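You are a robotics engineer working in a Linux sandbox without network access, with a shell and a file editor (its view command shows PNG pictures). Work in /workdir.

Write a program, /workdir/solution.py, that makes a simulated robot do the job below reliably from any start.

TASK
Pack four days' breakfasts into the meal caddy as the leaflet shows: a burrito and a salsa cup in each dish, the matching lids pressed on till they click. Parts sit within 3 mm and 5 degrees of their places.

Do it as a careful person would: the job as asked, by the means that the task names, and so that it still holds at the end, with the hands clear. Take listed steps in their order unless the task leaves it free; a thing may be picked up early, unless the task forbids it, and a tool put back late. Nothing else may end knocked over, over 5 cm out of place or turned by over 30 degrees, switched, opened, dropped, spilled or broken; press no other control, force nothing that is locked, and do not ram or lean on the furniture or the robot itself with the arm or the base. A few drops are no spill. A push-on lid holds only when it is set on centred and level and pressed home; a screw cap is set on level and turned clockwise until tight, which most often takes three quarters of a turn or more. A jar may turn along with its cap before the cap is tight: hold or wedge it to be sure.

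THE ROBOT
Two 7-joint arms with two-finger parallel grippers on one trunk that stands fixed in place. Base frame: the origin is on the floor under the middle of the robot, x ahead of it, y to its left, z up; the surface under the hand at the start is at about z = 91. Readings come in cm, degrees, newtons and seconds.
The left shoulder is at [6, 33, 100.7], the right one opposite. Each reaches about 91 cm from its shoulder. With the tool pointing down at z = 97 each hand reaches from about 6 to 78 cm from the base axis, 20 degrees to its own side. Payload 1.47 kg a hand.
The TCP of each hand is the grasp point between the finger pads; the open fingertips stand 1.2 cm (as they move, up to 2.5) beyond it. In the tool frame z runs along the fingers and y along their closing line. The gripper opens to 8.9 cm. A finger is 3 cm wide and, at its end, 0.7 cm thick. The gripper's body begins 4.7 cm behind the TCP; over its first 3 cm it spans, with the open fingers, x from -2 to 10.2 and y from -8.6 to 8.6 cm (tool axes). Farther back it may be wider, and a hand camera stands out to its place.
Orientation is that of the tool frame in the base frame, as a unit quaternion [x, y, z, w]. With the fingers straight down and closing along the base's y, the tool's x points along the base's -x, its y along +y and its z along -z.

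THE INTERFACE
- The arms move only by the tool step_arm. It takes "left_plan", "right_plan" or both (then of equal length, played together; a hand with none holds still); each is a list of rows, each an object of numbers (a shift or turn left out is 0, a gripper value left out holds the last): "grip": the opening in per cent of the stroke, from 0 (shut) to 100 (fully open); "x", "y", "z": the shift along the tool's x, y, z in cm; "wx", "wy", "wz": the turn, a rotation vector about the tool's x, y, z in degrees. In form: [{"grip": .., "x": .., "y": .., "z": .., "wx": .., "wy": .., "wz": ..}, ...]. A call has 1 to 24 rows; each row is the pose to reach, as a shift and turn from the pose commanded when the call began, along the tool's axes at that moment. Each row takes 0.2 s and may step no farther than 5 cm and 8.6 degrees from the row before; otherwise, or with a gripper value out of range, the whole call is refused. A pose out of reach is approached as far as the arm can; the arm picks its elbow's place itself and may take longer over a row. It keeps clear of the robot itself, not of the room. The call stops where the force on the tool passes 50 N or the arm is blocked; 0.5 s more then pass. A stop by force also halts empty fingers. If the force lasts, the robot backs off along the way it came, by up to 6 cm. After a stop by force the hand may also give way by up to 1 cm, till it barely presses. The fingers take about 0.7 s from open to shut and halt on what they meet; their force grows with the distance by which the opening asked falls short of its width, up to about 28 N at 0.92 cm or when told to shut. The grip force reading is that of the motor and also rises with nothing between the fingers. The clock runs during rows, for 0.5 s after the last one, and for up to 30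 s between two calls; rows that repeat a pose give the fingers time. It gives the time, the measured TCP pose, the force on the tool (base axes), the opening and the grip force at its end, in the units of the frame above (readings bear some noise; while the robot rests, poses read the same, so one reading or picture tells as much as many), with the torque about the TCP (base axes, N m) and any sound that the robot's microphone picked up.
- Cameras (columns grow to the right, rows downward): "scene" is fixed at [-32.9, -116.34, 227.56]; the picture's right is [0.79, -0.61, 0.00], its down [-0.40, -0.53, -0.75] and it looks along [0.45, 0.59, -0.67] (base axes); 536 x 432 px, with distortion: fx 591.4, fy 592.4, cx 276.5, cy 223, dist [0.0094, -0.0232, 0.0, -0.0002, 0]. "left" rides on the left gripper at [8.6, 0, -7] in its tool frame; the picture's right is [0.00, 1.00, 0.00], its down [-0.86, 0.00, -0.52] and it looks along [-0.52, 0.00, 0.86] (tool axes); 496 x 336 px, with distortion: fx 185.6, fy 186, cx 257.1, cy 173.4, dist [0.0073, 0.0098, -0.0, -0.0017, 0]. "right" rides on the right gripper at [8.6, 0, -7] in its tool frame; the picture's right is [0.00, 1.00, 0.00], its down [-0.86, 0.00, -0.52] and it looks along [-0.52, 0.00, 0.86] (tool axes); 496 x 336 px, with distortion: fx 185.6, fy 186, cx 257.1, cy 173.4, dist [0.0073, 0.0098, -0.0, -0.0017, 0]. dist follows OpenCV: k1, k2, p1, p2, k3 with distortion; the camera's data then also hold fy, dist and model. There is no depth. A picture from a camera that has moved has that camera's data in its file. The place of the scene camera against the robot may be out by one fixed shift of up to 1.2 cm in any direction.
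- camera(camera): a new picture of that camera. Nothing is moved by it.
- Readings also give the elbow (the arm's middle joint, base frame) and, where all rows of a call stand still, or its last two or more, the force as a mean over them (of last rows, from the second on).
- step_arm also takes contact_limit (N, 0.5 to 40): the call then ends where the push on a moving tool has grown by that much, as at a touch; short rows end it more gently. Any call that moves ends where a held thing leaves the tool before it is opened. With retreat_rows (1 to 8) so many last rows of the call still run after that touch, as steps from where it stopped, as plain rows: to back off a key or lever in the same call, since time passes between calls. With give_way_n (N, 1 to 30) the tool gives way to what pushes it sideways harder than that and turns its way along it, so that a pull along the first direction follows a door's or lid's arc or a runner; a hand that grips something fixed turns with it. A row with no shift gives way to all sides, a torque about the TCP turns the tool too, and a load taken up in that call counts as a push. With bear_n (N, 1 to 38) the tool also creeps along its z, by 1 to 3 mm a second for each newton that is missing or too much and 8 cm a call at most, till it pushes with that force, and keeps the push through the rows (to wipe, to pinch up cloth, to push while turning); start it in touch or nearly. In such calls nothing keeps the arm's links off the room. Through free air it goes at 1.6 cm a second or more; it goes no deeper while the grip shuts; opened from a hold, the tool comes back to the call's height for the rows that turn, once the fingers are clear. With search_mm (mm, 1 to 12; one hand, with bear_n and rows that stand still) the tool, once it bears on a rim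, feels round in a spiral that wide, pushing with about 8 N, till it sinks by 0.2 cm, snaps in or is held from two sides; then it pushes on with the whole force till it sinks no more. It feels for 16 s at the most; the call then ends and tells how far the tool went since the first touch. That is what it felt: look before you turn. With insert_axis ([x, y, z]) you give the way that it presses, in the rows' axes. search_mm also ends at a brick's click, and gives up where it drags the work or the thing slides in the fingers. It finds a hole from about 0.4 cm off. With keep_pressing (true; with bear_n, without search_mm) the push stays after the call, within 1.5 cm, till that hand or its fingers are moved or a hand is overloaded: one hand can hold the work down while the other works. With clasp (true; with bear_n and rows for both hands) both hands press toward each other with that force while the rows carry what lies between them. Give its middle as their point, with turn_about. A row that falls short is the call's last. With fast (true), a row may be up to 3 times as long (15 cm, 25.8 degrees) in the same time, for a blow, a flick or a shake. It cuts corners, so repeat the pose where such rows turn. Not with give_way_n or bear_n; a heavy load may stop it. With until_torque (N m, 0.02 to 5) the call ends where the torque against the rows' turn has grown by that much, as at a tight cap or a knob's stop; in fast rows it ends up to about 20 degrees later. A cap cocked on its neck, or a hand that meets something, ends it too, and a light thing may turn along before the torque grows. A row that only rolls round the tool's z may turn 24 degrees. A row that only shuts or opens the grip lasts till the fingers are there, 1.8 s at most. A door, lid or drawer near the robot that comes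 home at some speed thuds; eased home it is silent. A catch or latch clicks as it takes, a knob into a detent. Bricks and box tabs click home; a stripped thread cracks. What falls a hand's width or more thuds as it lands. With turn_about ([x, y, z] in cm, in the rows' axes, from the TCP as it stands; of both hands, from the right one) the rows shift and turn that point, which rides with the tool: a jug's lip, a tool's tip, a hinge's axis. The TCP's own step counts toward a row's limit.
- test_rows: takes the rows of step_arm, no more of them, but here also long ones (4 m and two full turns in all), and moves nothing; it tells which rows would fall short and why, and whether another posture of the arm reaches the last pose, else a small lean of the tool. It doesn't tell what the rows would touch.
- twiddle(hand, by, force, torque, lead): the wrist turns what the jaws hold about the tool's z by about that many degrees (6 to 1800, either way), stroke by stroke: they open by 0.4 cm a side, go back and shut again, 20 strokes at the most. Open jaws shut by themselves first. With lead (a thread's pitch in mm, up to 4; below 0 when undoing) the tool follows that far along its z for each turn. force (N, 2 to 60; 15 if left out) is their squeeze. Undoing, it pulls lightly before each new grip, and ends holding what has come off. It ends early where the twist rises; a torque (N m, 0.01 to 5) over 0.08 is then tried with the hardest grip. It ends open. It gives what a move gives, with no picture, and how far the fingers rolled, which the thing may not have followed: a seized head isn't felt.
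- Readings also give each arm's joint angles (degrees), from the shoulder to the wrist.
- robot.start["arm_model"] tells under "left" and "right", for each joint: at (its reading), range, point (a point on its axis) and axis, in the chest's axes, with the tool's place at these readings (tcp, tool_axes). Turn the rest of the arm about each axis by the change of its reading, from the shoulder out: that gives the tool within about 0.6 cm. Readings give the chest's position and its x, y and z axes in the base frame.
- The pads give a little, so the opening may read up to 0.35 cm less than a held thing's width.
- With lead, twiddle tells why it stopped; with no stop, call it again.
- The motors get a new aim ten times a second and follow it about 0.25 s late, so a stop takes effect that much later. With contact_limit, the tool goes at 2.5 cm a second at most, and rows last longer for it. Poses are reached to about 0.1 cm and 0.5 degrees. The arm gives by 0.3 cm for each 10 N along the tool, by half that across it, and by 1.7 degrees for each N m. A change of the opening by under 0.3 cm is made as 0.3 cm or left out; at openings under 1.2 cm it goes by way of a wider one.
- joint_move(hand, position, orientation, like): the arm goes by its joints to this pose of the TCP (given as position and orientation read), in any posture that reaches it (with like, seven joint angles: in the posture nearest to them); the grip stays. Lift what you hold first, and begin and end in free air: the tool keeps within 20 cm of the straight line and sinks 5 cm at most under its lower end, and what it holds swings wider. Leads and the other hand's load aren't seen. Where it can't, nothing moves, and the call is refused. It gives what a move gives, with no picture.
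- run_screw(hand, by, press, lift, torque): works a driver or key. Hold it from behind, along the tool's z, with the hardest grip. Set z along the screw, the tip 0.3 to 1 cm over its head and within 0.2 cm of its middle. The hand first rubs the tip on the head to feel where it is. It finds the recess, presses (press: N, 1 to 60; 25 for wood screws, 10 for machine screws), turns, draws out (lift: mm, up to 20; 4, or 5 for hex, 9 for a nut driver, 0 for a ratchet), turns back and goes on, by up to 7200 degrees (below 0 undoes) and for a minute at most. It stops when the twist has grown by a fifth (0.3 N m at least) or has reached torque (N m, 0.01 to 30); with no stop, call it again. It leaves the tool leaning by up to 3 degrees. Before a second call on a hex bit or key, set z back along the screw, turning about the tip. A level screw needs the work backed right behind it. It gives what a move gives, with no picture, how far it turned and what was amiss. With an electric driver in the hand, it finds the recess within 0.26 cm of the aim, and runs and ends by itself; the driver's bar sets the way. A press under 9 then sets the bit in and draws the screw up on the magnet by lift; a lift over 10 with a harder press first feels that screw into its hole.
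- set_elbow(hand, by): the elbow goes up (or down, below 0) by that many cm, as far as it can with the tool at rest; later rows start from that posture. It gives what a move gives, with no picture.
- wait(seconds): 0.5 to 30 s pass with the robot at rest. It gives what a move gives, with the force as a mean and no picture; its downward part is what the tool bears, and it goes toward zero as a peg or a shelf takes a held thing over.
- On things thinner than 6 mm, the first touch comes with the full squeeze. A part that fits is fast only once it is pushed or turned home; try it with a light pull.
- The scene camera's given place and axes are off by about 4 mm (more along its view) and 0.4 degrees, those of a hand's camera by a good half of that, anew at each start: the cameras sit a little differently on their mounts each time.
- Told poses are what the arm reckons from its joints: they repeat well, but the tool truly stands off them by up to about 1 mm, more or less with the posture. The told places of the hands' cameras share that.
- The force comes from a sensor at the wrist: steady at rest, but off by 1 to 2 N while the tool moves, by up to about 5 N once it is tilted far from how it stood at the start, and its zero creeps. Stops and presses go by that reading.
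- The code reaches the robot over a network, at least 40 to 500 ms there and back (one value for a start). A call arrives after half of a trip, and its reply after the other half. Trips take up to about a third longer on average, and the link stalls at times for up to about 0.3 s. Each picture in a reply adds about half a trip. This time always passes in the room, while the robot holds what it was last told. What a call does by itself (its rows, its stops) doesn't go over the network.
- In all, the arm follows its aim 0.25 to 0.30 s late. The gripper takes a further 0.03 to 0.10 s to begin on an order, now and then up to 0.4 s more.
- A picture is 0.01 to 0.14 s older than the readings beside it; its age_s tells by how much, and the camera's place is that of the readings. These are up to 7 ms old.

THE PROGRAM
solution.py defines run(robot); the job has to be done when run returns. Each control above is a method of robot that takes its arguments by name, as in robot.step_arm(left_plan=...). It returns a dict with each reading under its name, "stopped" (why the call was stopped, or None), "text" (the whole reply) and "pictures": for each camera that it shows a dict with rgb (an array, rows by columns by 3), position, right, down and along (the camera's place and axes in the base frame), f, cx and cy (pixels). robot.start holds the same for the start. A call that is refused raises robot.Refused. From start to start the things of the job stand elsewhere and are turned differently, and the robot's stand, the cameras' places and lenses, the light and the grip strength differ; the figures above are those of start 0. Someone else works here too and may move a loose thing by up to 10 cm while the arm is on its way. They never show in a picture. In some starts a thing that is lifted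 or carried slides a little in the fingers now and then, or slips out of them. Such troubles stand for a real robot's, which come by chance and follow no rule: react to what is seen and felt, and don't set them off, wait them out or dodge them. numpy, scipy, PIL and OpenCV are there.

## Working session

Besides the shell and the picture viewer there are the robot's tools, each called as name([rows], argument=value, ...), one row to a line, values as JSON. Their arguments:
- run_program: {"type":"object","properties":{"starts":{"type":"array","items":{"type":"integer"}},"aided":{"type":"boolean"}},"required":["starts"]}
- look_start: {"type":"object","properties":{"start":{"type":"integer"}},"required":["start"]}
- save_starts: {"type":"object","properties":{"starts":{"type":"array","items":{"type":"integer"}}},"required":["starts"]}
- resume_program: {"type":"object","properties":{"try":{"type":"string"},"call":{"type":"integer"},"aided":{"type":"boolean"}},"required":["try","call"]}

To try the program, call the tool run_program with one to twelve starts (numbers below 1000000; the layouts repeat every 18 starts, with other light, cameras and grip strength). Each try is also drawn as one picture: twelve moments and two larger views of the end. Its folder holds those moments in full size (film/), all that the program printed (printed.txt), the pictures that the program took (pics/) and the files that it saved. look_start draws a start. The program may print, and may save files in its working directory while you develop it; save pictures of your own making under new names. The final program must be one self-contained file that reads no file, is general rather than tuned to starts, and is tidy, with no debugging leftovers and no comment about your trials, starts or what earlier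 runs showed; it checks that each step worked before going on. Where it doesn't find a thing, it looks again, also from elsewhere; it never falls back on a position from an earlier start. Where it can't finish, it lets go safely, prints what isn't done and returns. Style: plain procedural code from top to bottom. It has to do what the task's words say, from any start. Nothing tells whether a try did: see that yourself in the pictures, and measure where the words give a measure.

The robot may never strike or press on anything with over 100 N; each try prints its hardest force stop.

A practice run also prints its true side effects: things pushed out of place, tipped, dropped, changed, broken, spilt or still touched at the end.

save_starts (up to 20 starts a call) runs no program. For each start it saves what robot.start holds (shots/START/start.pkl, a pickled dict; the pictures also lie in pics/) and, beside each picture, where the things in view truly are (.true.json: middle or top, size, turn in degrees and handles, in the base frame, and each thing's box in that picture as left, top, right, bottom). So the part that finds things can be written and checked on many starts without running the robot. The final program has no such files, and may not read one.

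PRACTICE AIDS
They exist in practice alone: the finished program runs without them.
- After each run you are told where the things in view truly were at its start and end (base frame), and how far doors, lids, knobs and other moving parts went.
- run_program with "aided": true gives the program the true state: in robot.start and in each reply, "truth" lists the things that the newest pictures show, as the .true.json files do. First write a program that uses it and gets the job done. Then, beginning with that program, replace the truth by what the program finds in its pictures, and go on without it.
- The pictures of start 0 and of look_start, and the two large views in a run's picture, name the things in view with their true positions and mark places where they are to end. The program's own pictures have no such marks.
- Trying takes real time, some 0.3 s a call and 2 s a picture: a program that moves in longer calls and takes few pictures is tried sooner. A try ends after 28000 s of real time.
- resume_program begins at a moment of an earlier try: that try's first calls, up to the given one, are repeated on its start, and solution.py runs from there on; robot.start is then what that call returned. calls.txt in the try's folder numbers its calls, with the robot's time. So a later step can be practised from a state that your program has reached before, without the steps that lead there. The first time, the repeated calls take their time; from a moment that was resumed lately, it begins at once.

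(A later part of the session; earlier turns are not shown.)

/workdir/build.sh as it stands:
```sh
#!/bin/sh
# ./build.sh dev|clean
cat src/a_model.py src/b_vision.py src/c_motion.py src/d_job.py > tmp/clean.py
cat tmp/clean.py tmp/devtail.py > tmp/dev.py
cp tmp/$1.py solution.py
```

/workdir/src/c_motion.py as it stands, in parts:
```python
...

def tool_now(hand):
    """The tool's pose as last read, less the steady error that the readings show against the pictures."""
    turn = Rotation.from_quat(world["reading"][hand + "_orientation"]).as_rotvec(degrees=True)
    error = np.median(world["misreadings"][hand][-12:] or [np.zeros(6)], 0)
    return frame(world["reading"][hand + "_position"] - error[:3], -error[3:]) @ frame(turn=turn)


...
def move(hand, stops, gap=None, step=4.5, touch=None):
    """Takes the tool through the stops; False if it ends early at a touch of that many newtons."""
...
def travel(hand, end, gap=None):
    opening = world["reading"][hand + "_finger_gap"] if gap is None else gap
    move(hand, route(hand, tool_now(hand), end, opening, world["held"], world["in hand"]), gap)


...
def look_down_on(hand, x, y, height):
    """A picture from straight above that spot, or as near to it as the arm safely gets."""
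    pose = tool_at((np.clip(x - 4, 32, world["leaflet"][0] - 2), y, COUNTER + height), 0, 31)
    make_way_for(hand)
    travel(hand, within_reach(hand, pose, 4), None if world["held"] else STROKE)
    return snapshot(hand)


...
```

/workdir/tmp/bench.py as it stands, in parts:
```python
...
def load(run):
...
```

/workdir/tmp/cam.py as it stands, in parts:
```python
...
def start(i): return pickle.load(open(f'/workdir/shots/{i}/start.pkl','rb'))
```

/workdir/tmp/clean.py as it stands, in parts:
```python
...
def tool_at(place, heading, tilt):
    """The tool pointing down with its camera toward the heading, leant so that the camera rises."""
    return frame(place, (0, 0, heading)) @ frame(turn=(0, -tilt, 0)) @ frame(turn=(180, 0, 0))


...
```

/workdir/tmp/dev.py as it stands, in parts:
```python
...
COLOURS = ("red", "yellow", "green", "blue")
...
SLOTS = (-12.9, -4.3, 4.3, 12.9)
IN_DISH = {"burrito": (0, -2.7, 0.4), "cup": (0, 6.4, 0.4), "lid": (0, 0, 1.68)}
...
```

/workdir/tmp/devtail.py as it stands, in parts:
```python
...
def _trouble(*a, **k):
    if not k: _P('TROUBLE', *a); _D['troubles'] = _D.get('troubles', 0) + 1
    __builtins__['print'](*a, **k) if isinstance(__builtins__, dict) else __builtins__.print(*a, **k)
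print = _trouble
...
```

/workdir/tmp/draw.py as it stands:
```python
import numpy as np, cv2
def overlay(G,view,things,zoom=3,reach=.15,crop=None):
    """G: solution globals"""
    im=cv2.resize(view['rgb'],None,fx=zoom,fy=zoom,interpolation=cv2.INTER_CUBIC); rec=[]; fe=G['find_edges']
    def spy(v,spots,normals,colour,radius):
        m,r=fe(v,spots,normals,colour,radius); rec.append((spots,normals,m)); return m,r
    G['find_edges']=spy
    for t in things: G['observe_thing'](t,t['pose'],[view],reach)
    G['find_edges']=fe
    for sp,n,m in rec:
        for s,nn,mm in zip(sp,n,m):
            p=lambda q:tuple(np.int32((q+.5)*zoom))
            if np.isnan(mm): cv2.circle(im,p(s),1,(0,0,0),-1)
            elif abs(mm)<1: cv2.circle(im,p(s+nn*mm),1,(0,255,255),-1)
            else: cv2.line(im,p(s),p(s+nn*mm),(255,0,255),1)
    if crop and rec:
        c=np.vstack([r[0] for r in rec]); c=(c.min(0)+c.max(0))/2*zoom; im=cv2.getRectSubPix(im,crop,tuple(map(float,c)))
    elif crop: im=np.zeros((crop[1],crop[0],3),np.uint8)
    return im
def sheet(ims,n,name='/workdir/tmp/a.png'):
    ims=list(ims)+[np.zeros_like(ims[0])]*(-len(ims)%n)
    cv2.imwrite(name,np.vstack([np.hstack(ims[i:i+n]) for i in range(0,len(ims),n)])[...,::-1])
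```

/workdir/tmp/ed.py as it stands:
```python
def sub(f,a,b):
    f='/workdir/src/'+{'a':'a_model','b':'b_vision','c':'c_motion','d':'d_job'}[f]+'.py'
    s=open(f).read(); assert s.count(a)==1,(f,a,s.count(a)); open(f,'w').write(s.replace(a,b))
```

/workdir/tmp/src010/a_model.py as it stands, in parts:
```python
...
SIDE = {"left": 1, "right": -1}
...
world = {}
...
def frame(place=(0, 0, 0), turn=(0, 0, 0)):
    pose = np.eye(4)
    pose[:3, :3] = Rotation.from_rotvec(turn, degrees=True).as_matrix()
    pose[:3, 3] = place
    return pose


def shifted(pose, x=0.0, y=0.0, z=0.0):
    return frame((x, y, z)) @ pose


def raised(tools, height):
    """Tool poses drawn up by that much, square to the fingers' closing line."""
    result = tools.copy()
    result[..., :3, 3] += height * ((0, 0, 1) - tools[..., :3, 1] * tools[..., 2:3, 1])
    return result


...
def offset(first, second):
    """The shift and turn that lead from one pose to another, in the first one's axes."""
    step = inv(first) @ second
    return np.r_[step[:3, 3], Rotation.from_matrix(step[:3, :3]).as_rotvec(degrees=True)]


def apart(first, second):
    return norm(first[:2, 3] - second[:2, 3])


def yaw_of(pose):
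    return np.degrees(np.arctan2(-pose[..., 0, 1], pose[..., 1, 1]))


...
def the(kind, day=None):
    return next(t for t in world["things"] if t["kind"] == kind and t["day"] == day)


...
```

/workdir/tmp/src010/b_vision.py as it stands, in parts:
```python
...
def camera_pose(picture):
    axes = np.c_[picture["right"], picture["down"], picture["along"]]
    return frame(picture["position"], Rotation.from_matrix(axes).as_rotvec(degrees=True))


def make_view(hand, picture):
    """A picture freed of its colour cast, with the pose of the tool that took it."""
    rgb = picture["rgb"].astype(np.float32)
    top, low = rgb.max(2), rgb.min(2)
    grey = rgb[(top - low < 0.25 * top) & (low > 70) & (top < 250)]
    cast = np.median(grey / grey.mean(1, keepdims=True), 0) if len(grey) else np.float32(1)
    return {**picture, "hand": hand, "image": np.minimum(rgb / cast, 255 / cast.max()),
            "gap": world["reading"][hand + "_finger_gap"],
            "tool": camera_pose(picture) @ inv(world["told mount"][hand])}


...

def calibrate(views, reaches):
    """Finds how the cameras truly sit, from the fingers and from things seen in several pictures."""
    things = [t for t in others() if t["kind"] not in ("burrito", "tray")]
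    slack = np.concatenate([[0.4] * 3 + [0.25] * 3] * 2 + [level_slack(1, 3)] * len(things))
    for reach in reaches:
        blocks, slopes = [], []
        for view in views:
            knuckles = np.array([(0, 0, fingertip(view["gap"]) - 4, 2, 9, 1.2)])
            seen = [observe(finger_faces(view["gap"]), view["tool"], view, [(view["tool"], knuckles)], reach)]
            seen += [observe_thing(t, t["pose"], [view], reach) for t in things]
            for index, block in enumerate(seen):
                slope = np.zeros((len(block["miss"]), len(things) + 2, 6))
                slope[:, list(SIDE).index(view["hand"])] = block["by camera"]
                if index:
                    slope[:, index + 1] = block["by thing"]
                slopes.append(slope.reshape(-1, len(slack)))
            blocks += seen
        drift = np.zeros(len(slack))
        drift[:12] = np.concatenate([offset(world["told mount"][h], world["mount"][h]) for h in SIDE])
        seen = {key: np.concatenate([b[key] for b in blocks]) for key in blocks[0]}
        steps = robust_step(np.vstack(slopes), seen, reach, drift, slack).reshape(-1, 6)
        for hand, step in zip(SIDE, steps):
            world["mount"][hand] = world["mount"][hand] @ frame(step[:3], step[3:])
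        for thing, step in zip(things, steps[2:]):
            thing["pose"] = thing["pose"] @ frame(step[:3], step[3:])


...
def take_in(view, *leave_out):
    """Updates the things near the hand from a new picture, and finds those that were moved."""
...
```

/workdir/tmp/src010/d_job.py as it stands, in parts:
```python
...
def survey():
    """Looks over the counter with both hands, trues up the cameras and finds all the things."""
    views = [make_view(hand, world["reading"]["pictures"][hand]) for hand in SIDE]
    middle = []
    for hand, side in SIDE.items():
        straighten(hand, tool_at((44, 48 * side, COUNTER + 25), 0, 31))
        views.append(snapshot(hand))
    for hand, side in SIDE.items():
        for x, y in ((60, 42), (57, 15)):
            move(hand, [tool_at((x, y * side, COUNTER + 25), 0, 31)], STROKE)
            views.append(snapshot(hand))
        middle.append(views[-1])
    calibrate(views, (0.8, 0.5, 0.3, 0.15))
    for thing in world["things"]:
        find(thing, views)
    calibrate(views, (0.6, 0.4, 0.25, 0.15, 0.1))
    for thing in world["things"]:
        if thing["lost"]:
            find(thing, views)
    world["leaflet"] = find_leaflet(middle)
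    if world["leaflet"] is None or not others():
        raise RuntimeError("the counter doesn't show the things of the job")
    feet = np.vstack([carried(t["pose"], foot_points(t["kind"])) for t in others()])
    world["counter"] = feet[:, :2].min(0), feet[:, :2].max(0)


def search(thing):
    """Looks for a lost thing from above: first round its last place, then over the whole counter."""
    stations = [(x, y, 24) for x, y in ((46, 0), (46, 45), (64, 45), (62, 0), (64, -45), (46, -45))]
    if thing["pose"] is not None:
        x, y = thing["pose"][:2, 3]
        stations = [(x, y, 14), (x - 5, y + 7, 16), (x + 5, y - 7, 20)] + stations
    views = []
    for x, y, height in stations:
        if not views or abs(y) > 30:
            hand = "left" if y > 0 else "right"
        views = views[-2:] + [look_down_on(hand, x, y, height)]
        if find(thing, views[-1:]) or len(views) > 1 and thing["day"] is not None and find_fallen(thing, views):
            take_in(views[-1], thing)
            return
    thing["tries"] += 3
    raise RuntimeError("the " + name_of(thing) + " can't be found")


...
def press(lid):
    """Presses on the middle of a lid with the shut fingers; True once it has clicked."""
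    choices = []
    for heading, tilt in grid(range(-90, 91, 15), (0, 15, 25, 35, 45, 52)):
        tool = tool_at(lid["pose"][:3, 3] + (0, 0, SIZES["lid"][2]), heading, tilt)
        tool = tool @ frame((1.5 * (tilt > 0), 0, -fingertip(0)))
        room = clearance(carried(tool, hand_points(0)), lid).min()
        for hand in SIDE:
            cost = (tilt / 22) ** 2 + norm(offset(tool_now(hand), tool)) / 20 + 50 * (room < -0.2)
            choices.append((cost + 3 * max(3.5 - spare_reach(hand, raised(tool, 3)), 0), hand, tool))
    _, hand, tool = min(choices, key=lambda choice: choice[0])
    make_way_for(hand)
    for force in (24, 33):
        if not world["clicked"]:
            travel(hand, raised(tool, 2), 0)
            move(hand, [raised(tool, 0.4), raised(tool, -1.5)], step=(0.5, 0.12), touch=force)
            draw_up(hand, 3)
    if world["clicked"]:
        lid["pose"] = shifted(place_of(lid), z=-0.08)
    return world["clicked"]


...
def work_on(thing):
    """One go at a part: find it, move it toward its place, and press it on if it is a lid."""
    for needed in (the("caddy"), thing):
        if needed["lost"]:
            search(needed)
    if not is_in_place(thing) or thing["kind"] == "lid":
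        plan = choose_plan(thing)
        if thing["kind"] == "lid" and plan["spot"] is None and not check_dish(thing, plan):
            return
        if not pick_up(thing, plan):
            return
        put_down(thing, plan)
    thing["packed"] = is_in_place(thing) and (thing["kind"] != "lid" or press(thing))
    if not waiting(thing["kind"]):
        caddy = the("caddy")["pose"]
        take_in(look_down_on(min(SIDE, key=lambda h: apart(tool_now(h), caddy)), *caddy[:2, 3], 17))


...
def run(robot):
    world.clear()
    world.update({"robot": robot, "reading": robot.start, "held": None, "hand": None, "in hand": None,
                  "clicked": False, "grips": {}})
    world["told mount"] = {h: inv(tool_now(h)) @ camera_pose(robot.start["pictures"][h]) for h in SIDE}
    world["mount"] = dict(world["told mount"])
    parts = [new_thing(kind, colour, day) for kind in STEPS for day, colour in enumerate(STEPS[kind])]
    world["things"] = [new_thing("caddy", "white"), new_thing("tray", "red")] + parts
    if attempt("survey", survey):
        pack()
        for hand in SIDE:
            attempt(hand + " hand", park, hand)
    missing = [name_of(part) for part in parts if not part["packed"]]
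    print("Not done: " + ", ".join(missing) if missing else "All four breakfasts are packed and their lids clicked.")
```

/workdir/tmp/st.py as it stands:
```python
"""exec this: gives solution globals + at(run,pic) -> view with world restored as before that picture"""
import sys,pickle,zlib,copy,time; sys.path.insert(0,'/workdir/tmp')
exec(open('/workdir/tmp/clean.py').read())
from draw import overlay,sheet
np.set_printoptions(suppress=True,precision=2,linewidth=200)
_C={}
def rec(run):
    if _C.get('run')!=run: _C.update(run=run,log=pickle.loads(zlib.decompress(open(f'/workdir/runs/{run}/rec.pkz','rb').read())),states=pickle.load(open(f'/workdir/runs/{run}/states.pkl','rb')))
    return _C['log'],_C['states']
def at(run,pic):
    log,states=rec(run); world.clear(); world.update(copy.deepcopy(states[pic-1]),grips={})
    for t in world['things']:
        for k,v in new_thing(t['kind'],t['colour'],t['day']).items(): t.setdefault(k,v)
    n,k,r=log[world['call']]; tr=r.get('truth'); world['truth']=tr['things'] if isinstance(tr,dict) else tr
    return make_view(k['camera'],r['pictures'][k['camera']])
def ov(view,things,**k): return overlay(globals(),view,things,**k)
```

```bash
cd /workdir && cp tmp/src010/c_motion.py src/ && python3 - <<'E'
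exec(open('/workdir/tmp/ed.py').read())
sub('c','''def tool_now(hand):
    turn = Rotation.from_quat(world["reading"][hand + "_orientation"]).as_rotvec(degrees=True)
    return frame(world["reading"][hand + "_position"], turn)
''','''def tool_now(hand):
    """The tool's pose as last read, less the steady offset between the readings and the pictures."""
    pose, error = tool_read(hand), np.median(world["offsets"][hand][-12:], 0)
    return frame(pose[:3, 3] - error[:3], -error[3:]) @ shifted(pose, *-pose[:3, 3])
''')
sub('a','''def make_view(hand, picture):
    """A picture freed of its colour cast, with the pose of the tool that took it."""''','''def tool_read(hand):
    turn = Rotation.from_quat(world["reading"][hand + "_orientation"]).as_rotvec(degrees=True)
    return frame(world["reading"][hand + "_position"], turn)


def locate(view):
    """Gives a view the pose of the tool that took it, and keeps how far off that the tool was read."""
    view["tool"] = camera_pose(view) @ inv(world["told mount"][view["hand"]])
    error = offset(view["tool"], view["read"]).reshape(2, 3) @ view["tool"][:3, :3].T
    world["offsets"][view["hand"]].append(error.ravel())
    return view


def make_view(hand, picture):
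    """A picture freed of its colour cast, with the pose of the tool that took it."""''')
sub('a','''    return {**picture, "hand": hand, "image": np.minimum(rgb / cast, 255 / cast.max()),
            "gap": world["reading"][hand + "_finger_gap"],
            "tool": camera_pose(picture) @ inv(world["told mount"][hand])}
''','''    return locate({**picture, "hand": hand, "image": np.minimum(rgb / cast, 255 / cast.max()),
                   "gap": world["reading"][hand + "_finger_gap"], "read": tool_read(hand)})
''')
sub('b','''def calibrate(views, reaches):''','''def match_readings(views):
    """Takes each told mount halfway between what is read before and after the hand has turned about."""
    for hand in SIDE:
        told = world["told mount"][hand]
        steps = [offset(told, inv(view["read"]) @ camera_pose(view)) for view in views if view["hand"] == hand]
        step = np.median(steps[1:], 0) / 2
        world["told mount"][hand] = world["mount"][hand] = told @ frame(step[:3], step[3:])
        world["offsets"][hand] = []
    for view in views:
        locate(view)


def calibrate(views, reaches):''')
sub('d','''    calibrate(views, (0.8, 0.5, 0.3, 0.15))''','''    match_readings(views)
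    calibrate(views, (0.8, 0.5, 0.3, 0.15))''')
sub('d','''                  "clicked": False, "grips": {}})
    world["told mount"] = {h: inv(tool_now(h)) @ camera_pose(robot.start["pictures"][h]) for h in SIDE}
    world["mount"] = dict(world["told mount"])
''','''                  "clicked": False, "grips": {}, "mount": {}, "offsets": {hand: [] for hand in SIDE}})
    world["told mount"] = {h: inv(tool_read(h)) @ camera_pose(robot.start["pictures"][h]) for h in SIDE}
''')
sub('d','''    for force in (24, 33):
        if not world["clicked"]:
            travel(hand, raised(tool, 2), 0)
            move(hand, [raised(tool, 0.4), raised(tool, -1.5)], step=(0.5, 0.12), touch=force)
''','''    for force in (25, 33):
        if not world["clicked"]:
            travel(hand, raised(tool, 2), 0)
            move(hand, [raised(tool, 0.4), raised(tool, -3.8)], step=(0.6, 0.22), touch=force)
''')
sub('d','''    views = []
    for x, y, height in stations:
        if not views or abs(y) > 30:
            hand = "left" if y > 0 else "right"
''','''    views = []
    for x, y, height in stations:
        hand = hand_for(x, y)
''')
sub('d','''def search(thing):''','''def hand_for(x, y):
    """The hand that gets over a spot with the least trouble."""
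    if abs(y) > 22:
        return "left" if y > 0 else "right"
    return min(SIDE, key=lambda hand: apart(tool_now(hand), frame((x, y, 0))))


def search(thing):''')
sub('d','''        caddy = the("caddy")["pose"]
        take_in(look_down_on(min(SIDE, key=lambda h: apart(tool_now(h), caddy)), *caddy[:2, 3], 17))
''','''        middle = the("caddy")["pose"][:2, 3]
        take_in(look_down_on(hand_for(*middle), *middle, 17))
''')
E
./build.sh dev; cat tmp/t_survey.py | head -40; sed -n 1,12p runs/010_start22/calls.txt | cut -c1-200; python3 - <<'E'
import pickle,zlib
log=pickle.loads(zlib.decompress(open('/workdir/runs/010_start0/rec.pkz','rb').read()))
for i in (271,272): print(log[i][2]['text'][:700]); print(log[i][2]['right_position'])
print([r for n,k,r in log[1:] if n=='camera'][-1]['truth'][:2])
E
```

```text
import sys,time,pickle; sys.path.insert(0,'/workdir/tmp')
exec(open('/workdir/src/a_model.py').read()+open('/workdir/src/b_vision.py').read())
from truth import truth
np.set_printoptions(suppress=True,precision=2,linewidth=200)
def setup(L):
    world.clear(); world.update({'told mount':{},'mount':{}}); views=[]
    world['things']=[new_thing('caddy','white'),new_thing('tray','red')]+[new_thing(k,c,d) for k in STEPS for d,c in enumerate(STEPS[k])]
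    for tag,h,p,r in L:
        world['reading']=r
        if h not in world['mount']:
            world['told mount'][h]=world['mount'][h]=inv(frame(r[h+'_position'],Rotation.from_quat(r[h+'_orientation']).as_rotvec(degrees=True)))@camera_pose(p)
        views.append(make_view(h,p))
    return views
def errs(st):
    out=[]
    for t in world['things']:
        if t['lost']: out.append('%s:LOST'%t['kind']); continue
        c=[x for x in truth(st%18) if x['name'].split()[-1]==t['kind'] and norm(np.array(x['centre'][:2])-t['pose'][:2,3])<3]
        if c:
            e=t['pose'][:2,3]-c[0]['centre'][:2]; a=wrapped(yaw_of(t['pose'])-c[0]['yaw'])
            if t['kind']=='cup': a=0
            if t['kind']=='burrito': a=a%180-90
            out.append('%s %.2f(%d,%d,%.0f)'%(t['kind'][:2],t['grade'],round(e[0]*10),round(e[1]*10),a)+(' s%.2f'%t['sense'] if t['sense'] else ''))
        else: out.append('%s %.2f?(%.0f,%.0f,%.0f)'%(t['kind'][:2],t['grade'],*t['pose'][:2,3],yaw_of(t['pose']))+(' s%.2f'%t['sense'] if t['sense'] else ''))
    return ' '.join(out)
if __name__=='__main__':
  for st in map(int,sys.argv[1:]):
    views=setup(pickle.load(open(f'/workdir/runs/008_start{st}/log.pkl','rb'))); t0=time.time()
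    calibrate(views,(.8,.5,.3,.15)); m0=[offset(world['told mount'][h],world['mount'][h]) for h in SIDE]; t1=time.time()
    for t in world['things']: find(t,views)
    t2=time.time(); calibrate(views,(.4,.25,.15,.1)); t3=time.time()
    print(st,'t %.1f %.1f %.1f'%(t1-t0,t2-t1,t3-t2),np.round(find_leaflet([views[2],views[4]]),1),*m0,*[offset(world['told mount'][h],world['mount'][h]) for h in SIDE]); print('  ',errs(st))
1 2.9 s joint_move
2 3.0 s camera
3 6.1 s joint_move
4 6.2 s camera
5 8.5 s step_arm
6 8.6 s camera
7 11.5 s step_arm
8 11.6 s camera
9 14.0 s step_arm
10 14.1 s camera
11 17.0 s step_arm
12 17.1 s camera
time_s: 431.4
left_position: [44.02, 47.98, 116.02]
left_orientation: [0.964, -0.003, 0.267, -0.001]
left_wrist_force: [0.1, 0.5, 0.0]
left_torque: [-0.06, 0.01, -0.06]
left_finger_gap: 8.85
left_grip_force: 0.1
left_joint angles: [-28.4, -33.9, -0.1, 126.9, 16.3, 60.3, -33.6]
left_elbow: [-4.61, 27.32, 127.89]
right_position: [44.6, -9.06, 99.62]
right_orientation: [1.0, 0.001, -0.002, 0.003]
right_wrist_force: [-0.1, -1.0, 1.8]
right_torque: [0.0, 0.02, 0.0]
right_finger_gap: 0.0
right_grip_force: 22.0
right_joint angles: [-31.4, -7.9, 60.4, 116.1, 7.2, 68.2, 25.9]
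right_elbow: [7.1, -28.29, 130.1]
right joints allow a turn about the tool's z of: [190.0, -200.0]
chest position: [-0.01, -0.
[44.6, -9.06, 99.62]
time_s: 432.4
left_position: [44.03, 47.98, 116.01]
left_orientation: [0.964, -0.003, 0.266, -0.001]
left_wrist_force: [0.1, 0.6, 0.1]
left_torque: [-0.08, 0.0, -0.07]
left_finger_gap: 8.85
left_grip_force: 0.1
left_joint angles: [-28.4, -33.9, -0.1, 126.9, 16.3, 60.3, -33.6]
left_elbow: [-4.61, 27.32, 127.89]
right_position: [44.53, -9.07, 102.61]
right_orientation: [1.0, 0.001, -0.001, 0.002]
right_wrist_force: [0.5, -0.1, 0.6]
right_torque: [0.0, 0.07, 0.0]
right_finger_gap: 0.0
right_grip_force: 22.7
right_joint angles: [-30.8, -9.5, 58.7, 112.2, 8.3, 73.1, 24.9]
right_elbow: [6.49, -28.09, 130.01]
right joints allow a turn about the tool's z of: [190.0, -200.0]
chest position: [-0.0, -0
[44.53, -9.07, 102.61]
[{'name': 'meal caddy', 'centre': [43.2, 4.0, 93.2], 'size': [38.1, 22.4, 4.5], 'yaw': -88.0, 'tilt': 0, 'foot_top_z': [91.0, 95.5]}, {'name': 'red burrito dish', 'centre': [43.9, 16.9, 93.3], 'size': [5.4, 18.4, 2.2], 'yaw': -88.0, 'tilt': 0, 'foot_top_z': [92.2, 94.4]}]Traceback (most recent call last):
  File "<stdin>", line 10, in <module>
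  File "<string>", line 3, in sub
AssertionError: ('/workdir/src/a_model.py', 'def make_view(hand, picture):\n    """A picture freed of its colour cast, with the pose of the tool that took it."""', 0)
```

```bash
cd /workdir && python3 - <<'E'
exec(open('/workdir/tmp/ed.py').read())
sub('b','''def make_view(hand, picture):
    """A picture freed of its colour cast, with the pose of the tool that took it."""''','''def tool_read(hand):
    turn = Rotation.from_quat(world["reading"][hand + "_orientation"]).as_rotvec(degrees=True)
    return frame(world["reading"][hand + "_position"], turn)


def locate(view):
    """Gives a view the pose of the tool that took it, and keeps how far off that the tool was read."""
    view["tool"] = camera_pose(view) @ inv(world["told mount"][view["hand"]])
    error = offset(view["tool"], view["read"]).reshape(2, 3) @ view["tool"][:3, :3].T
    world["offsets"][view["hand"]].append(error.ravel())
    return view


def make_view(hand, picture):
    """A picture freed of its colour cast, with the pose of the tool that took it."""''')
sub('b','''    return {**picture, "hand": hand, "image": np.minimum(rgb / cast, 255 / cast.max()),
            "gap": world["reading"][hand + "_finger_gap"],
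            "tool": camera_pose(picture) @ inv(world["told mount"][hand])}
''','''    return locate({**picture, "hand": hand, "image": np.minimum(rgb / cast, 255 / cast.max()),
                   "gap": world["reading"][hand + "_finger_gap"], "read": tool_read(hand)})
''')
sub('b','''def calibrate(views, reaches):''','''def match_readings(views):
    """Takes each told mount halfway between what is read before and after the hand has turned about."""
    for hand in SIDE:
        told = world["told mount"][hand]
        steps = [offset(told, inv(view["read"]) @ camera_pose(view)) for view in views if view["hand"] == hand]
        step = np.median(steps[1:], 0) / 2
        world["told mount"][hand] = world["mount"][hand] = told @ frame(step[:3], step[3:])
        world["offsets"][hand] = []
    for view in views:
        locate(view)


def calibrate(views, reaches):''')
sub('d','''    calibrate(views, (0.8, 0.5, 0.3, 0.15))''','''    match_readings(views)
    calibrate(views, (0.8, 0.5, 0.3, 0.15))''')
sub('d','''                  "clicked": False, "grips": {}})
    world["told mount"] = {h: inv(tool_now(h)) @ camera_pose(robot.start["pictures"][h]) for h in SIDE}
    world["mount"] = dict(world["told mount"])
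''','''                  "clicked": False, "grips": {}, "mount": {}, "offsets": {hand: [] for hand in SIDE}})
    world["told mount"] = {h: inv(tool_read(h)) @ camera_pose(robot.start["pictures"][h]) for h in SIDE}
''')
sub('d','''    for force in (24, 33):
        if not world["clicked"]:
            travel(hand, raised(tool, 2), 0)
            move(hand, [raised(tool, 0.4), raised(tool, -1.5)], step=(0.5, 0.12), touch=force)
''','''    for force in (25, 33):
        if not world["clicked"]:
            travel(hand, raised(tool, 2), 0)
            move(hand, [raised(tool, 0.4), raised(tool, -3.8)], step=(0.6, 0.22), touch=force)
''')
sub('d','''    views = []
    for x, y, height in stations:
        if not views or abs(y) > 30:
            hand = "left" if y > 0 else "right"
        views = views[-2:] + [look_down_on(hand, x, y, height)]
''','''    views = []
    for x, y, height in stations:
        views = views[-2:] + [look_down_on(hand_for(x, y), x, y, height)]
''')
sub('d','''def search(thing):''','''def hand_for(x, y):
    """The hand that gets over a spot with the least trouble."""
    if abs(y) > 22:
        return "left" if y > 0 else "right"
    return min(SIDE, key=lambda hand: apart(tool_now(hand), frame((x, y, 0))))


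def search(thing):''')
sub('d','''        caddy = the("caddy")["pose"]
        take_in(look_down_on(min(SIDE, key=lambda h: apart(tool_now(h), caddy)), *caddy[:2, 3], 17))
''','''        middle = the("caddy")["pose"][:2, 3]
        take_in(look_down_on(hand_for(*middle), *middle, 17))
''')
E
./build.sh dev
cat > tmp/dry.py <<'E'
"""dry.py run : runs the current dev build against recorded replies until call kinds diverge"""
import sys,pickle,zlib,io
G={}; exec(open('/workdir/tmp/dev.py').read(),G)
log=pickle.loads(zlib.decompress(open(f'/workdir/runs/{sys.argv[1]}/rec.pkz','rb').read()))
class R:
    start=log[0]; i=0
    class Refused(Exception): pass
    def __getattr__(s,name):
        def g(**k):
            R.i+=1; n,kk,r=log[R.i]
            if n!=name or R.i>int(sys.argv[2]): print('stop',R.i); raise SystemExit
            return r
        return g
G['run'](R(),sys.stdout)
E
python3 tmp/dry.py 010_start22 30 | cut -c1-150 | tail -32
cat > tmp/score.py <<'E'
"""score.py runs... : last truth vs places, and event counts"""
import sys,re
exec(open('/workdir/tmp/st.py').read())
for run in sys.argv[1:]:
    run=run.split('/')[-1]
    log=pickle.loads(zlib.decompress(open(f'/workdir/runs/{run}/rec.pkz','rb').read())); out=open(f'/workdir/runs/{run}/out.txt').read()
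    tr=[r['truth'] for n,k,r in log[1:] if not isinstance(r,str) and r.get('truth')]
    s=''
    if tr:
        tr=tr[-1]; P=lambda x:frame(x['centre'],(0,0,x['yaw'])); c=[x for x in tr if 'caddy' in x['name']][0]; W={}
        for day,col in enumerate(COLOURS):
            d=[x for x in tr if x['name']==col+' burrito dish']
            if not d: s+=' no-'+col; continue
            o=offset(P(c)@frame((SLOTS[day],.8,0)),P(d[0])); W.setdefault('dish',[]).append((norm(o[:2]),abs(o[5])))
            for kind in IN_DISH:
                g=P(d[0])@frame(IN_DISH[kind]); x=[x for x in tr if x['name'].split()[-1]==kind and apart(P(x),g)<3]
                if not x: s+='' if (kind,col)==('lid','blue') else ' MISSING-%s-%s'%(col,kind); continue
                o=offset(g,P(x[0])); W.setdefault(kind,[]).append((norm(o[:2]),{'cup':x[0]['tilt'],'lid':abs(o[5]),'burrito':abs(abs(o[5])-90)}[kind]))
        s+=' '+' '.join('%s %s'%(k[:3],','.join('%.0f'%(10*a) for a,b in v)+'/%.0f'%max(b for a,b in v)) for k,v in W.items())
    low=[float(x) for x in re.findall(r'lower (-?[\d.]+)',out)]
    print(run,'t',out.split('\n')[-2].split()[0],s,'| plans',out.count('PLAN'),'relay',out.count('RELAY'),'caught',sum(x>.2 for x in low),'slid',out.count('SLID'),'lost',out.count('LOST'),'nopress',out.count('press False'),'unreach',out.count('UNREACH'))
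    for l in out.split('\n'):
        if ('TROUBLE' in l and 'All four' not in l) or 'REFUSED' in l or 'HEARD' in l and 'snap' not in l: print('    ',l[:140])
E
sed -i "s/    if not k: _P('TROUBLE', \*a)/    if not k: _P('TROUBLE', *a)/" tmp/devtail.py; python3 tmp/score.py runs/010*
```

```text
  17.0 find TUE dish True (65.31 29.74 -0.00 y-97.8 t0.0) 0.90 s0.57 est-true [ 0.01  0.14 -0.  ] dyaw 0.2 tilt 0
  17.0 find WED dish True (66.16 64.24 0.00 y60.4 t0.0) 0.91 s0.39 est-true [0.06 0.24 0.  ] dyaw 0.4 tilt 0
  17.0 find THU dish True (67.72 40.97 0.00 y-93.8 t0.0) 0.90 s0.51 est-true [0.02 0.07 0.  ] dyaw 0.2 tilt 0
  17.0 find MON burrito True (46.85 54.90 0.40 y90.7 t0.0) 0.87 s0.00 est-true [ 0.05  0.1  -0.  ] dyaw 0.7 tilt 0
  17.0 find TUE burrito True (46.64 47.57 0.40 y86.5 t0.0) 0.87 s0.00 est-true [ 0.04  0.07 -0.  ] dyaw 0.5 tilt 0
  17.0 find WED burrito True (46.43 40.26 0.40 y89.5 t0.0) 0.87 s0.00 est-true [0.03 0.06 0.  ] dyaw 0.5 tilt 0
  17.0 find THU burrito True (46.25 33.00 0.40 y87.2 t0.0) 0.80 s0.00 est-true [0.05 0.1  0.  ] dyaw 0.2 tilt 0
  17.0 find MON cup True (49.66 -22.02 -0.00 y0.2 t0.0) 0.91 s0.00 est-true [-0.04  0.08  0.05] dyaw 0.0 tilt 0
  17.0 find TUE cup True (53.43 -30.90 -0.00 y-0.2 t0.0) 0.86 s0.00 est-true [-0.07  0.1   0.05] dyaw 0.0 tilt 0
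  17.0 find WED cup True (45.87 -51.12 0.00 y-0.1 t0.0) 0.91 s0.00 est-true [-0.03  0.08  0.05] dyaw 0.0 tilt 0
  17.0 find THU cup True (45.58 -28.86 -0.00 y0.1 t0.0) 0.24 0.89 s0.00 est-true [-0.02  0.14  0.05] dyaw 0.0 tilt 0
  17.0 find MON lid True (73.38 -26.26 0.00 y-95.2 t0.0) 0.94 s0.38 est-true [-0.02  0.04  0.  ] dyaw -0.2 tilt 0
  17.0 find TUE lid True (61.56 -45.30 0.00 y-103.1 t0.0) 0.82 s1.19 est-true [0.06 0.2  0.  ] dyaw -0.1 tilt 0
  17.0 find WED lid True (64.42 -15.56 -0.00 y-87.4 t0.0) 0.64 0.93 s1.13 est-true [-0.08  0.14 -0.  ] dyaw 0.6 tilt 0
  17.0 find THU lid True (67.44 -35.95 0.00 y-90.0 t0.0) 0.91 s0.84 
  17.0 leaflet [77.5  5.4] [-0.17 -0.13  0.04 -0.08  0.27 -0.15] [ 0.15  0.11  0.08  0.02 -0.11  0.13]
  29.8 PLAN THU dish try 1 left cost 0.4 take (67.65 40.93 2.84 y176.3 t0.0) put (41.68 7.81 4.04 y95.3 t0.0) 
  32.3   pic 7 call 17
  32.3   follow THU dish [ 0.05 -0.07  0.01] 0.96 est-true [-0.12 -0.01  0.  ] dyaw 0.3 tilt 0
  37.3   gap 4.90 -> 5.41 16.2 N
  37.3   pic 8 call 20
  37.3   fingers [ 0.01 -0.   -0.03  0.35  0.14] 0.96
  41.8   pic 9 call 23
  41.8   fingers [-0.01 -0.    0.01 -0.04 -0.04] 0.96
  41.8   held  est-true [-0.07  0.05  0.  ] dyaw 0.3 tilt 0
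  41.8   follow caddy [-0.03  0.11  0.42] 0.83 est-true [-0.   -0.01  0.05] dyaw 0.7 tilt 0
  47.9   lower 0.01 touch [ 0.06  0.03 -0.01 -0.05 -0.08  0.01]
  49.0   gap 6.30 -> 6.32 0.0 N
  51.5   pic 10 call 29
  51.5   put THU dish  [-0.    0.16 -0.    0.24] 0.96 est-true [-0.03  0.04  0.  ] dyaw -0.3 tilt 0
  51.5 PLAN TUE dish try 1 left cost 0.4 take (65.24 29.70 2.84 y172.3 t0.0) put (58.88 9.34 4.04 y95.5 t0.0) 
stop 31
010_start0 t 644.1  dis 4,2,4,3/0 bur 1,0,1,1/1 cup 2,2,1,2/0 lid 0,0,0/1 | plans 19 relay 0 caught 7 slid 3 lost 0 nopress 1 unreach 1
010_start20 t 631.0  dis 3,3,3,3/0 bur 1,2,2,1/1 cup 1,2,2,1/0 lid 0,0,1/0 | plans 22 relay 2 caught 2 slid 3 lost 0 nopress 3 unreach 0
      444.1 TROUBLE MON lid: it slipped out of the fingers
010_start22 t 667.2  dis 0,2,2,3/1 bur 1,1,1,0/1 cup 1,2,1,2/0 lid 0,0,0/0 | plans 21 relay 1 caught 3 slid 1 lost 2 nopress 2 unreach 1
010_start29 t 535.6  dis 1,2,1,3/0 bur 1,0,1,1/2 cup 1,2,2,2/0 lid 1,0,0/0 | plans 18 relay 2 caught 3 slid 3 lost 0 nopress 0 unreach 0
      135.1 TROUBLE WED dish: it slipped out of the fingers
```

```bash
cd /workdir && cat > tmp/x.py <<'E'
exec(open('tmp/st.py').read())
for run in sys.argv[1:]:
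    log=pickle.loads(zlib.decompress(open(f'/workdir/{run}/rec.pkz','rb').read()))
    tr=[r['truth'] for n,k,r in log[1:] if not isinstance(r,str) and r.get('truth')][-1]
    P=lambda x:frame(x['centre'],(0,0,x['yaw'])); c=tr[0]
    ds=[[x for x in tr if x['name']==col+' burrito dish'][0] for col in COLOURS]
    w=np.subtract(ds[3]['centre'],ds[0]['centre']); C=frame(c['centre'],(0,0,np.degrees(np.arctan2(w[1],w[0]))))
    print(run,c['centre'],c['yaw'],c['size'],round(yaw_of(C),1),[offset(C,P(d))[:2]-(SLOTS[i],0) for i,d in enumerate(ds)])
    for kind in ('burrito','cup'):
        print('   ',kind,[offset(frame(d['centre'],(0,0,yaw_of(C))),P(min([x for x in tr if x['name'].endswith(kind)],key=lambda x:apart(P(x),P(d)@frame(IN_DISH[kind])))))[:2] for d in ds])
E
python3 tmp/x.py runs/010*; ls start0 start0/pics; python3 -c "
import json; d=json.load(open('/workdir/shots/0/pics/000_scene.true.json')); print(json.dumps(d)[:1500])"
```

```text
runs/010_start0 [43.2, 4.0, 93.2] -88.0 [38.1, 22.4, 4.5] -88.2 [array([0.03, 1.1 ]), array([0.03, 0.93]), array([0.04, 1.17]), array([0.04, 1.1 ])]
    burrito [array([ 0.02, -2.6 ]), array([ 0.02, -2.7 ]), array([ 0.12, -2.7 ]), array([ 0.01, -2.8 ])]
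    cup [array([0.2, 6.4]), array([0.1, 6.5]), array([0. , 6.5]), array([0.1, 6.6])]
runs/010_start20 [61.2, -7.2, 93.2] -80.0 [38.1, 22.4, 4.5] -79.9 [array([0.09, 1.07]), array([-0.08,  1.09]), array([-0.05,  1.07]), array([-0.11,  1.07])]
    burrito [array([ 0.  , -2.84]), array([ 0.21, -2.78]), array([ 0.21, -2.78]), array([ 0.13, -2.66])]
    cup [array([-0.09,  6.31]), array([-0.19,  6.33]), array([-0.17,  6.43]), array([-0.06,  6.51])]
runs/010_start22 [54.5, 9.7, 93.2] -175.0 [38.1, 22.4, 4.5] -174.4 [array([0.03, 0.96]), array([-0.02,  1.02]), array([0.02, 0.99]), array([-0.05,  0.96])]
    burrito [array([-0.05, -2.61]), array([-0.05, -2.61]), array([-0.06, -2.71]), array([-0.06, -2.71])]
    cup [array([0.02, 6.33]), array([-0.06,  6.54]), array([-0.17,  6.45]), array([0.1 , 6.22])]
runs/010_start29 [56.3, 2.5, 93.2] -98.0 [38.1, 22.4, 4.5] -97.6 [array([-0.04,  1.  ]), array([0.03, 1.05]), array([-0.08,  0.86]), array([-0.02,  1.  ])]
    burrito [array([-0.05, -2.63]), array([-0.04, -2.73]), array([ 0.06, -2.72]), array([-0.14, -2.74])]
    cup [array([-0.05,  6.45]), array([-0.02,  6.25]), array([-0.15,  6.44]), array([-0.14,  6.34])]
start0:
pics

start0/pics:
000_left.json
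000_left.png
000_right.json
000_right.png
000_scene.json
000_scene.png
{"time_s": 0.0, "things": [{"name": "meal caddy", "centre": [43.2, 4.0, 93.2], "size": [38.1, 22.4, 4.5], "yaw": -88.0, "tilt": 0, "foot_top_z": [91.0, 95.5], "box": [182, 211, 300, 291]}, {"name": "red burrito dish", "centre": [58.7, 44.3, 92.1], "size": [5.4, 18.4, 2.2], "yaw": -89.0, "tilt": 0, "foot_top_z": [91.0, 93.2], "box": [189, 161, 218, 183]}, {"name": "yellow burrito dish", "centre": [57.8, 29.1, 92.1], "size": [5.4, 18.4, 2.2], "yaw": -95.0, "tilt": 0, "foot_top_z": [91.0, 93.2]}, {"name": "green burrito dish", "centre": [66.4, 56.6, 92.1], "size": [5.4, 18.4, 2.2], "yaw": 90.0, "tilt": 0, "foot_top_z": [91.0, 93.2], "box": [191, 136, 230, 160]}, {"name": "blue burrito dish", "centre": [58.0, 37.2, 92.1], "size": [5.4, 18.4, 2.2], "yaw": -90.0, "tilt": 0, "foot_top_z": [91.0, 93.2], "box": [197, 173, 233, 192]}, {"name": "chilled burrito", "centre": [37.3, 56.6, 93.2], "size": [11.2, 4.2, 3.6], "yaw": 6.0, "tilt": 0, "foot_top_z": [91.4, 95.0], "box": [133, 163, 161, 182]}, {"name": "chilled burrito", "centre": [37.7, 49.3, 93.2], "size": [11.2, 4.2, 3.6], "yaw": 2.0, "tilt": 0, "foot_top_z": [91.4, 95.0], "box": [143, 172, 172, 190]}, {"name": "chilled burrito", "centre": [38.2, 42.0, 93.2], "size": [11.2, 4.2, 3.6], "yaw": 5.0, "tilt": 0, "foot_top_z": [91.4, 95.0], "box": [154, 180, 183, 200]}, {"name": "chilled burrito", "centre": [38.7, 34.7, 93.2], "size": [11.2, 4.2, 3.6], "yaw": 3.0, "tilt": 0, "foot_top_z": [91.4, 95.0], "box": [165, 190, 194, 210]}, {"n
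```

View /workdir/start0/pics/000_right.png

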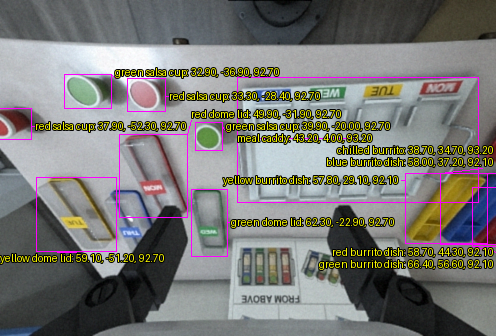

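```bash
cd /workdir && for r in 002_start10 003_start0 004_start5 005_start13; do echo $r $(ls runs/$r runs/$r/pics | grep -v json | tr '\n' ' '); done; ls tmp | tr '\n' ' '; grep -v "^$" runs/003_start0/solution.py | tail -25
```

```text
002_start10 runs/002_start10: pics runs/002_start10/pics: 000_left.png 000_right.png 000_scene.png
003_start0 runs/003_start0: calls.txt film film.png pics printed.txt solution.py runs/003_start0/pics: 000_left.png 000_right.png 000_scene.png 003_right.png 006_right.png 008_right.png 010_right.png 013_right.png 015_right.png 018_right.png 020_right.png 023_right.png 025_right.png 027_right.png 030_right.png 032_right.png 034_right.png 037_right.png 039_left.png 041_left.png 044_left.png 045_scene.png
004_start5 runs/004_start5: calls.txt film film.png log.pkl pics printed.txt solution.py runs/004_start5/pics: 000_left.png 000_right.png 000_scene.png 004_right.png 007_right.png 012_right.png 015_right.png 019_right.png 069_left.png 073_left.png 078_left.png 083_left.png 087_left.png 092_left.png 096_left.png 101_left.png 105_left.png 110_left.png 114_left.png 119_left.png 123_left.png 128_left.png 132_left.png 138_right.png 143_right.png 147_right.png 152_right.png 156_right.png 161_right.png 165_right.png 171_right.png
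005_start13 runs/005_start13: calls.txt film film.png log.pkl out.txt pics printed.txt solution.py runs/005_start13/pics: 000_left.png 000_right.png 000_scene.png 002_right.png 005_left.png 007_left.png 009_left.png 012_left.png 014_left.png 016_left.png 019_left.png 021_left.png 024_left.png 026_left.png 028_left.png 031_left.png 033_left.png 036_left.png 038_left.png 041_left.png 044_left.png 047_left.png 050_right.png 052_right.png 054_right.png 057_right.png 059_right.png 061_right.png 064_right.png 066_right.png 069_right.png 071_right.png 074_right.png 076_right.png
a.png b.png bench.py bench_009_start0.pkl bench_009_start2.pkl cam.py clean.py dev.py dev009.py devtail.py draw.py dry.py ed.py exp007.py geo.py geo2.py geo_13.pkl ims.pkl layouts.png lg lib0.py lib1.py m1.py m2.py o1 o2 replay.py scenes0.png scenes1.png score.py src009 src010 st.py t2.py t3.py t_bench.py t_mount.py t_plan.py t_press.py t_slide.py t_sum.py t_survey.py t_worst.py truth.py x.py     return r
def snap(h):
    r=S['robot'].camera(camera=h); return r
def run(robot):
    S['robot']=robot; S['r']=robot.start
    r=go('left',[36,45,120],ori())
    print(r['text']); print(r.keys())
    r=go('right',[50,3,125],ori(0,35))
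    r=snap('right'); print(r['text']); print(r.keys())
    for y in (16,3,-10):
        go('right',[68,y,124],ori(0,50)); snap('right')
    for y in (-10,3,16):
        go('right',[62,y,110],ori(0,50)); snap('right')
    go('right',[50,4,112],ori(0,0)); snap('right')
    go('right',[40,4,110],ori(0,-20)); snap('right')
    go('right',[45,8,100],ori(0,0)); snap('right')
    go('right',[55,8,100],ori(0,0)); snap('right')
    go('right',[50,-32,108],ori(0,0)); snap('right')
    go('right',[50,-32,100],ori(6,0)); snap('right')
    go('right',[40,-20,100],ori(0,0)); snap('right')
    go('right',[40,-35,115],ori(0,0)); snap('right')
    go('left',[58,37,108],ori(0,0)); snap('left')
    go('left',[58,37,99],ori(0,0)); snap('left')
    go('left',[42,42,102],ori(0,0)); snap('left')
    snap('scene')
```

```bash
cd /workdir && python3 - <<'E'
import cv2,numpy as np
ims=[cv2.imread(f'runs/004_start5/pics/{n:03d}_right.png') for n in (4,7,12,15)]
cv2.imwrite('tmp/a.png',np.vstack([np.hstack(ims[:2]),np.hstack(ims[2:])]))
E
```

```text
(no output)
```

View /workdir/tmp/a.png

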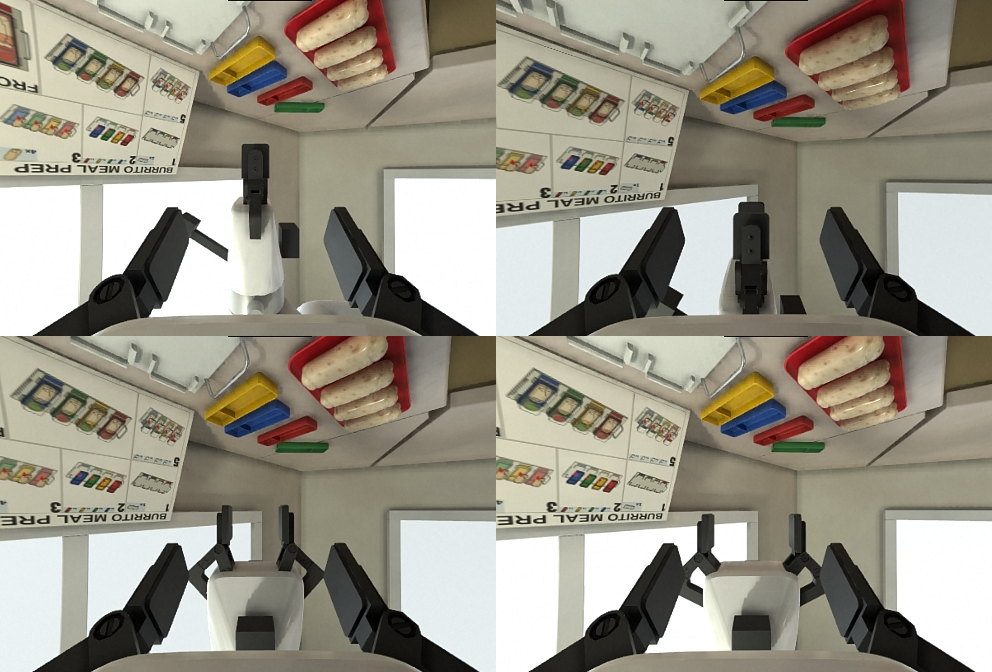

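```bash
cd /workdir && python3 - <<'E'
import json,glob,numpy as np
for f in sorted(glob.glob('runs/00[3567]*/pics/*.json')):
    if 'true' in f or 'scene' in f: continue
    d=json.load(open(f)); 
    if 'position' not in d: d=d.get('camera',d)
    if d['position'][0]>62 and abs(d['position'][1])<25: print(f,np.round(d['position']),np.round(d['along'],2))
print(d.keys())
E
```

```text
runs/005_start13/pics/054_right.json [ 62. -19. 107.] [-0.52  0.   -0.86]
runs/006_start13/pics/055_right.json [ 63.  11. 107.] [-0.52 -0.02 -0.86]
dict_keys(['position', 'right', 'down', 'along', 'f', 'cx', 'cy', 'fy', 'dist', 'model', 'age_s'])
```

```bash
cd /workdir && grep leaflet runs/010_start0/out.txt | cut -c1-40; cat > tmp/x.py <<'E'
exec(open('tmp/st.py').read()); import json
ims=[]
for n in (6,8,10,13,15,18,20):
    d=json.load(open(f'runs/003_start0/pics/{n:03d}_right.json')); print(n,np.round(d['position']),np.round(d['along'],2))
    ims.append(cv2.imread(f'runs/003_start0/pics/{n:03d}_right.png')[::-1,::-1,::-1])
sheet(ims[1:7],3)
E
python3 tmp/x.py
```

```text
  17.4 leaflet [68.   1.8] [-0.16  0.03 
6 [ 52.  12. 123.] [ 0.98  0.   -0.22]
8 [ 57.   3. 122.] [ 0.99 -0.   -0.16]
10 [ 57. -10. 122.] [ 0.99  0.   -0.16]
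13 [ 51. -10. 108.] [ 0.99  0.   -0.16]
15 [ 51.   3. 108.] [ 0.99 -0.   -0.15]
18 [ 51.  16. 108.] [ 0.99 -0.   -0.16]
20 [ 41.   4. 119.] [ 0.52  0.   -0.85]
```

View /workdir/tmp/a.png

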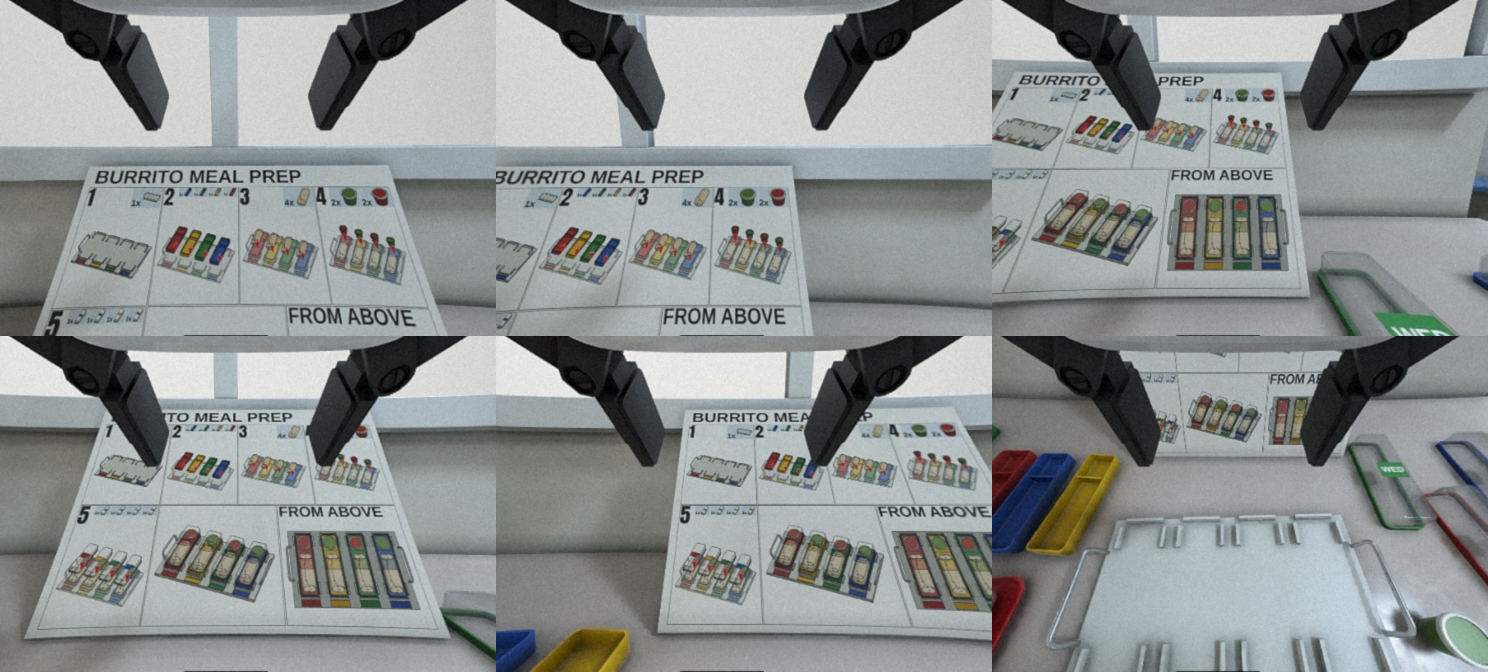

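```bash
cd /workdir && cp tmp/clean.py solution.py && cat >> solution.py <<'E'


def run(robot):
    import pickle
    world.update({"robot": robot, "reading": robot.start, "held": None, "clicked": False, "offsets": {h: [np.zeros(6)] for h in SIDE}})
    move("left", [shifted(tool_now("left"), y=25)])
    pics = []
    move("right", [tool_at((62, -12, 112), 180, -29)])
    for y, u in ((-12, 0), (-10, 0.7), (-14, 1.4), (-8, 0.3), (-16, 1), (-11, 2), (-13, -1), (2, 1), (5, 2)):
        move("right", [tool_at((70.4 + u * .5, y, 102 + u * .866), 180, -29)], touch=4)
        pics.append(robot.camera(camera="right")["pictures"]["right"])
    pickle.dump(pics, open("pics.pkl", "wb"))
    move("right", [tool_at((62, -12, 112), 180, -29)])
    raise SystemExit("only a look at the leaflet")
E
```

```text
(no output)
```

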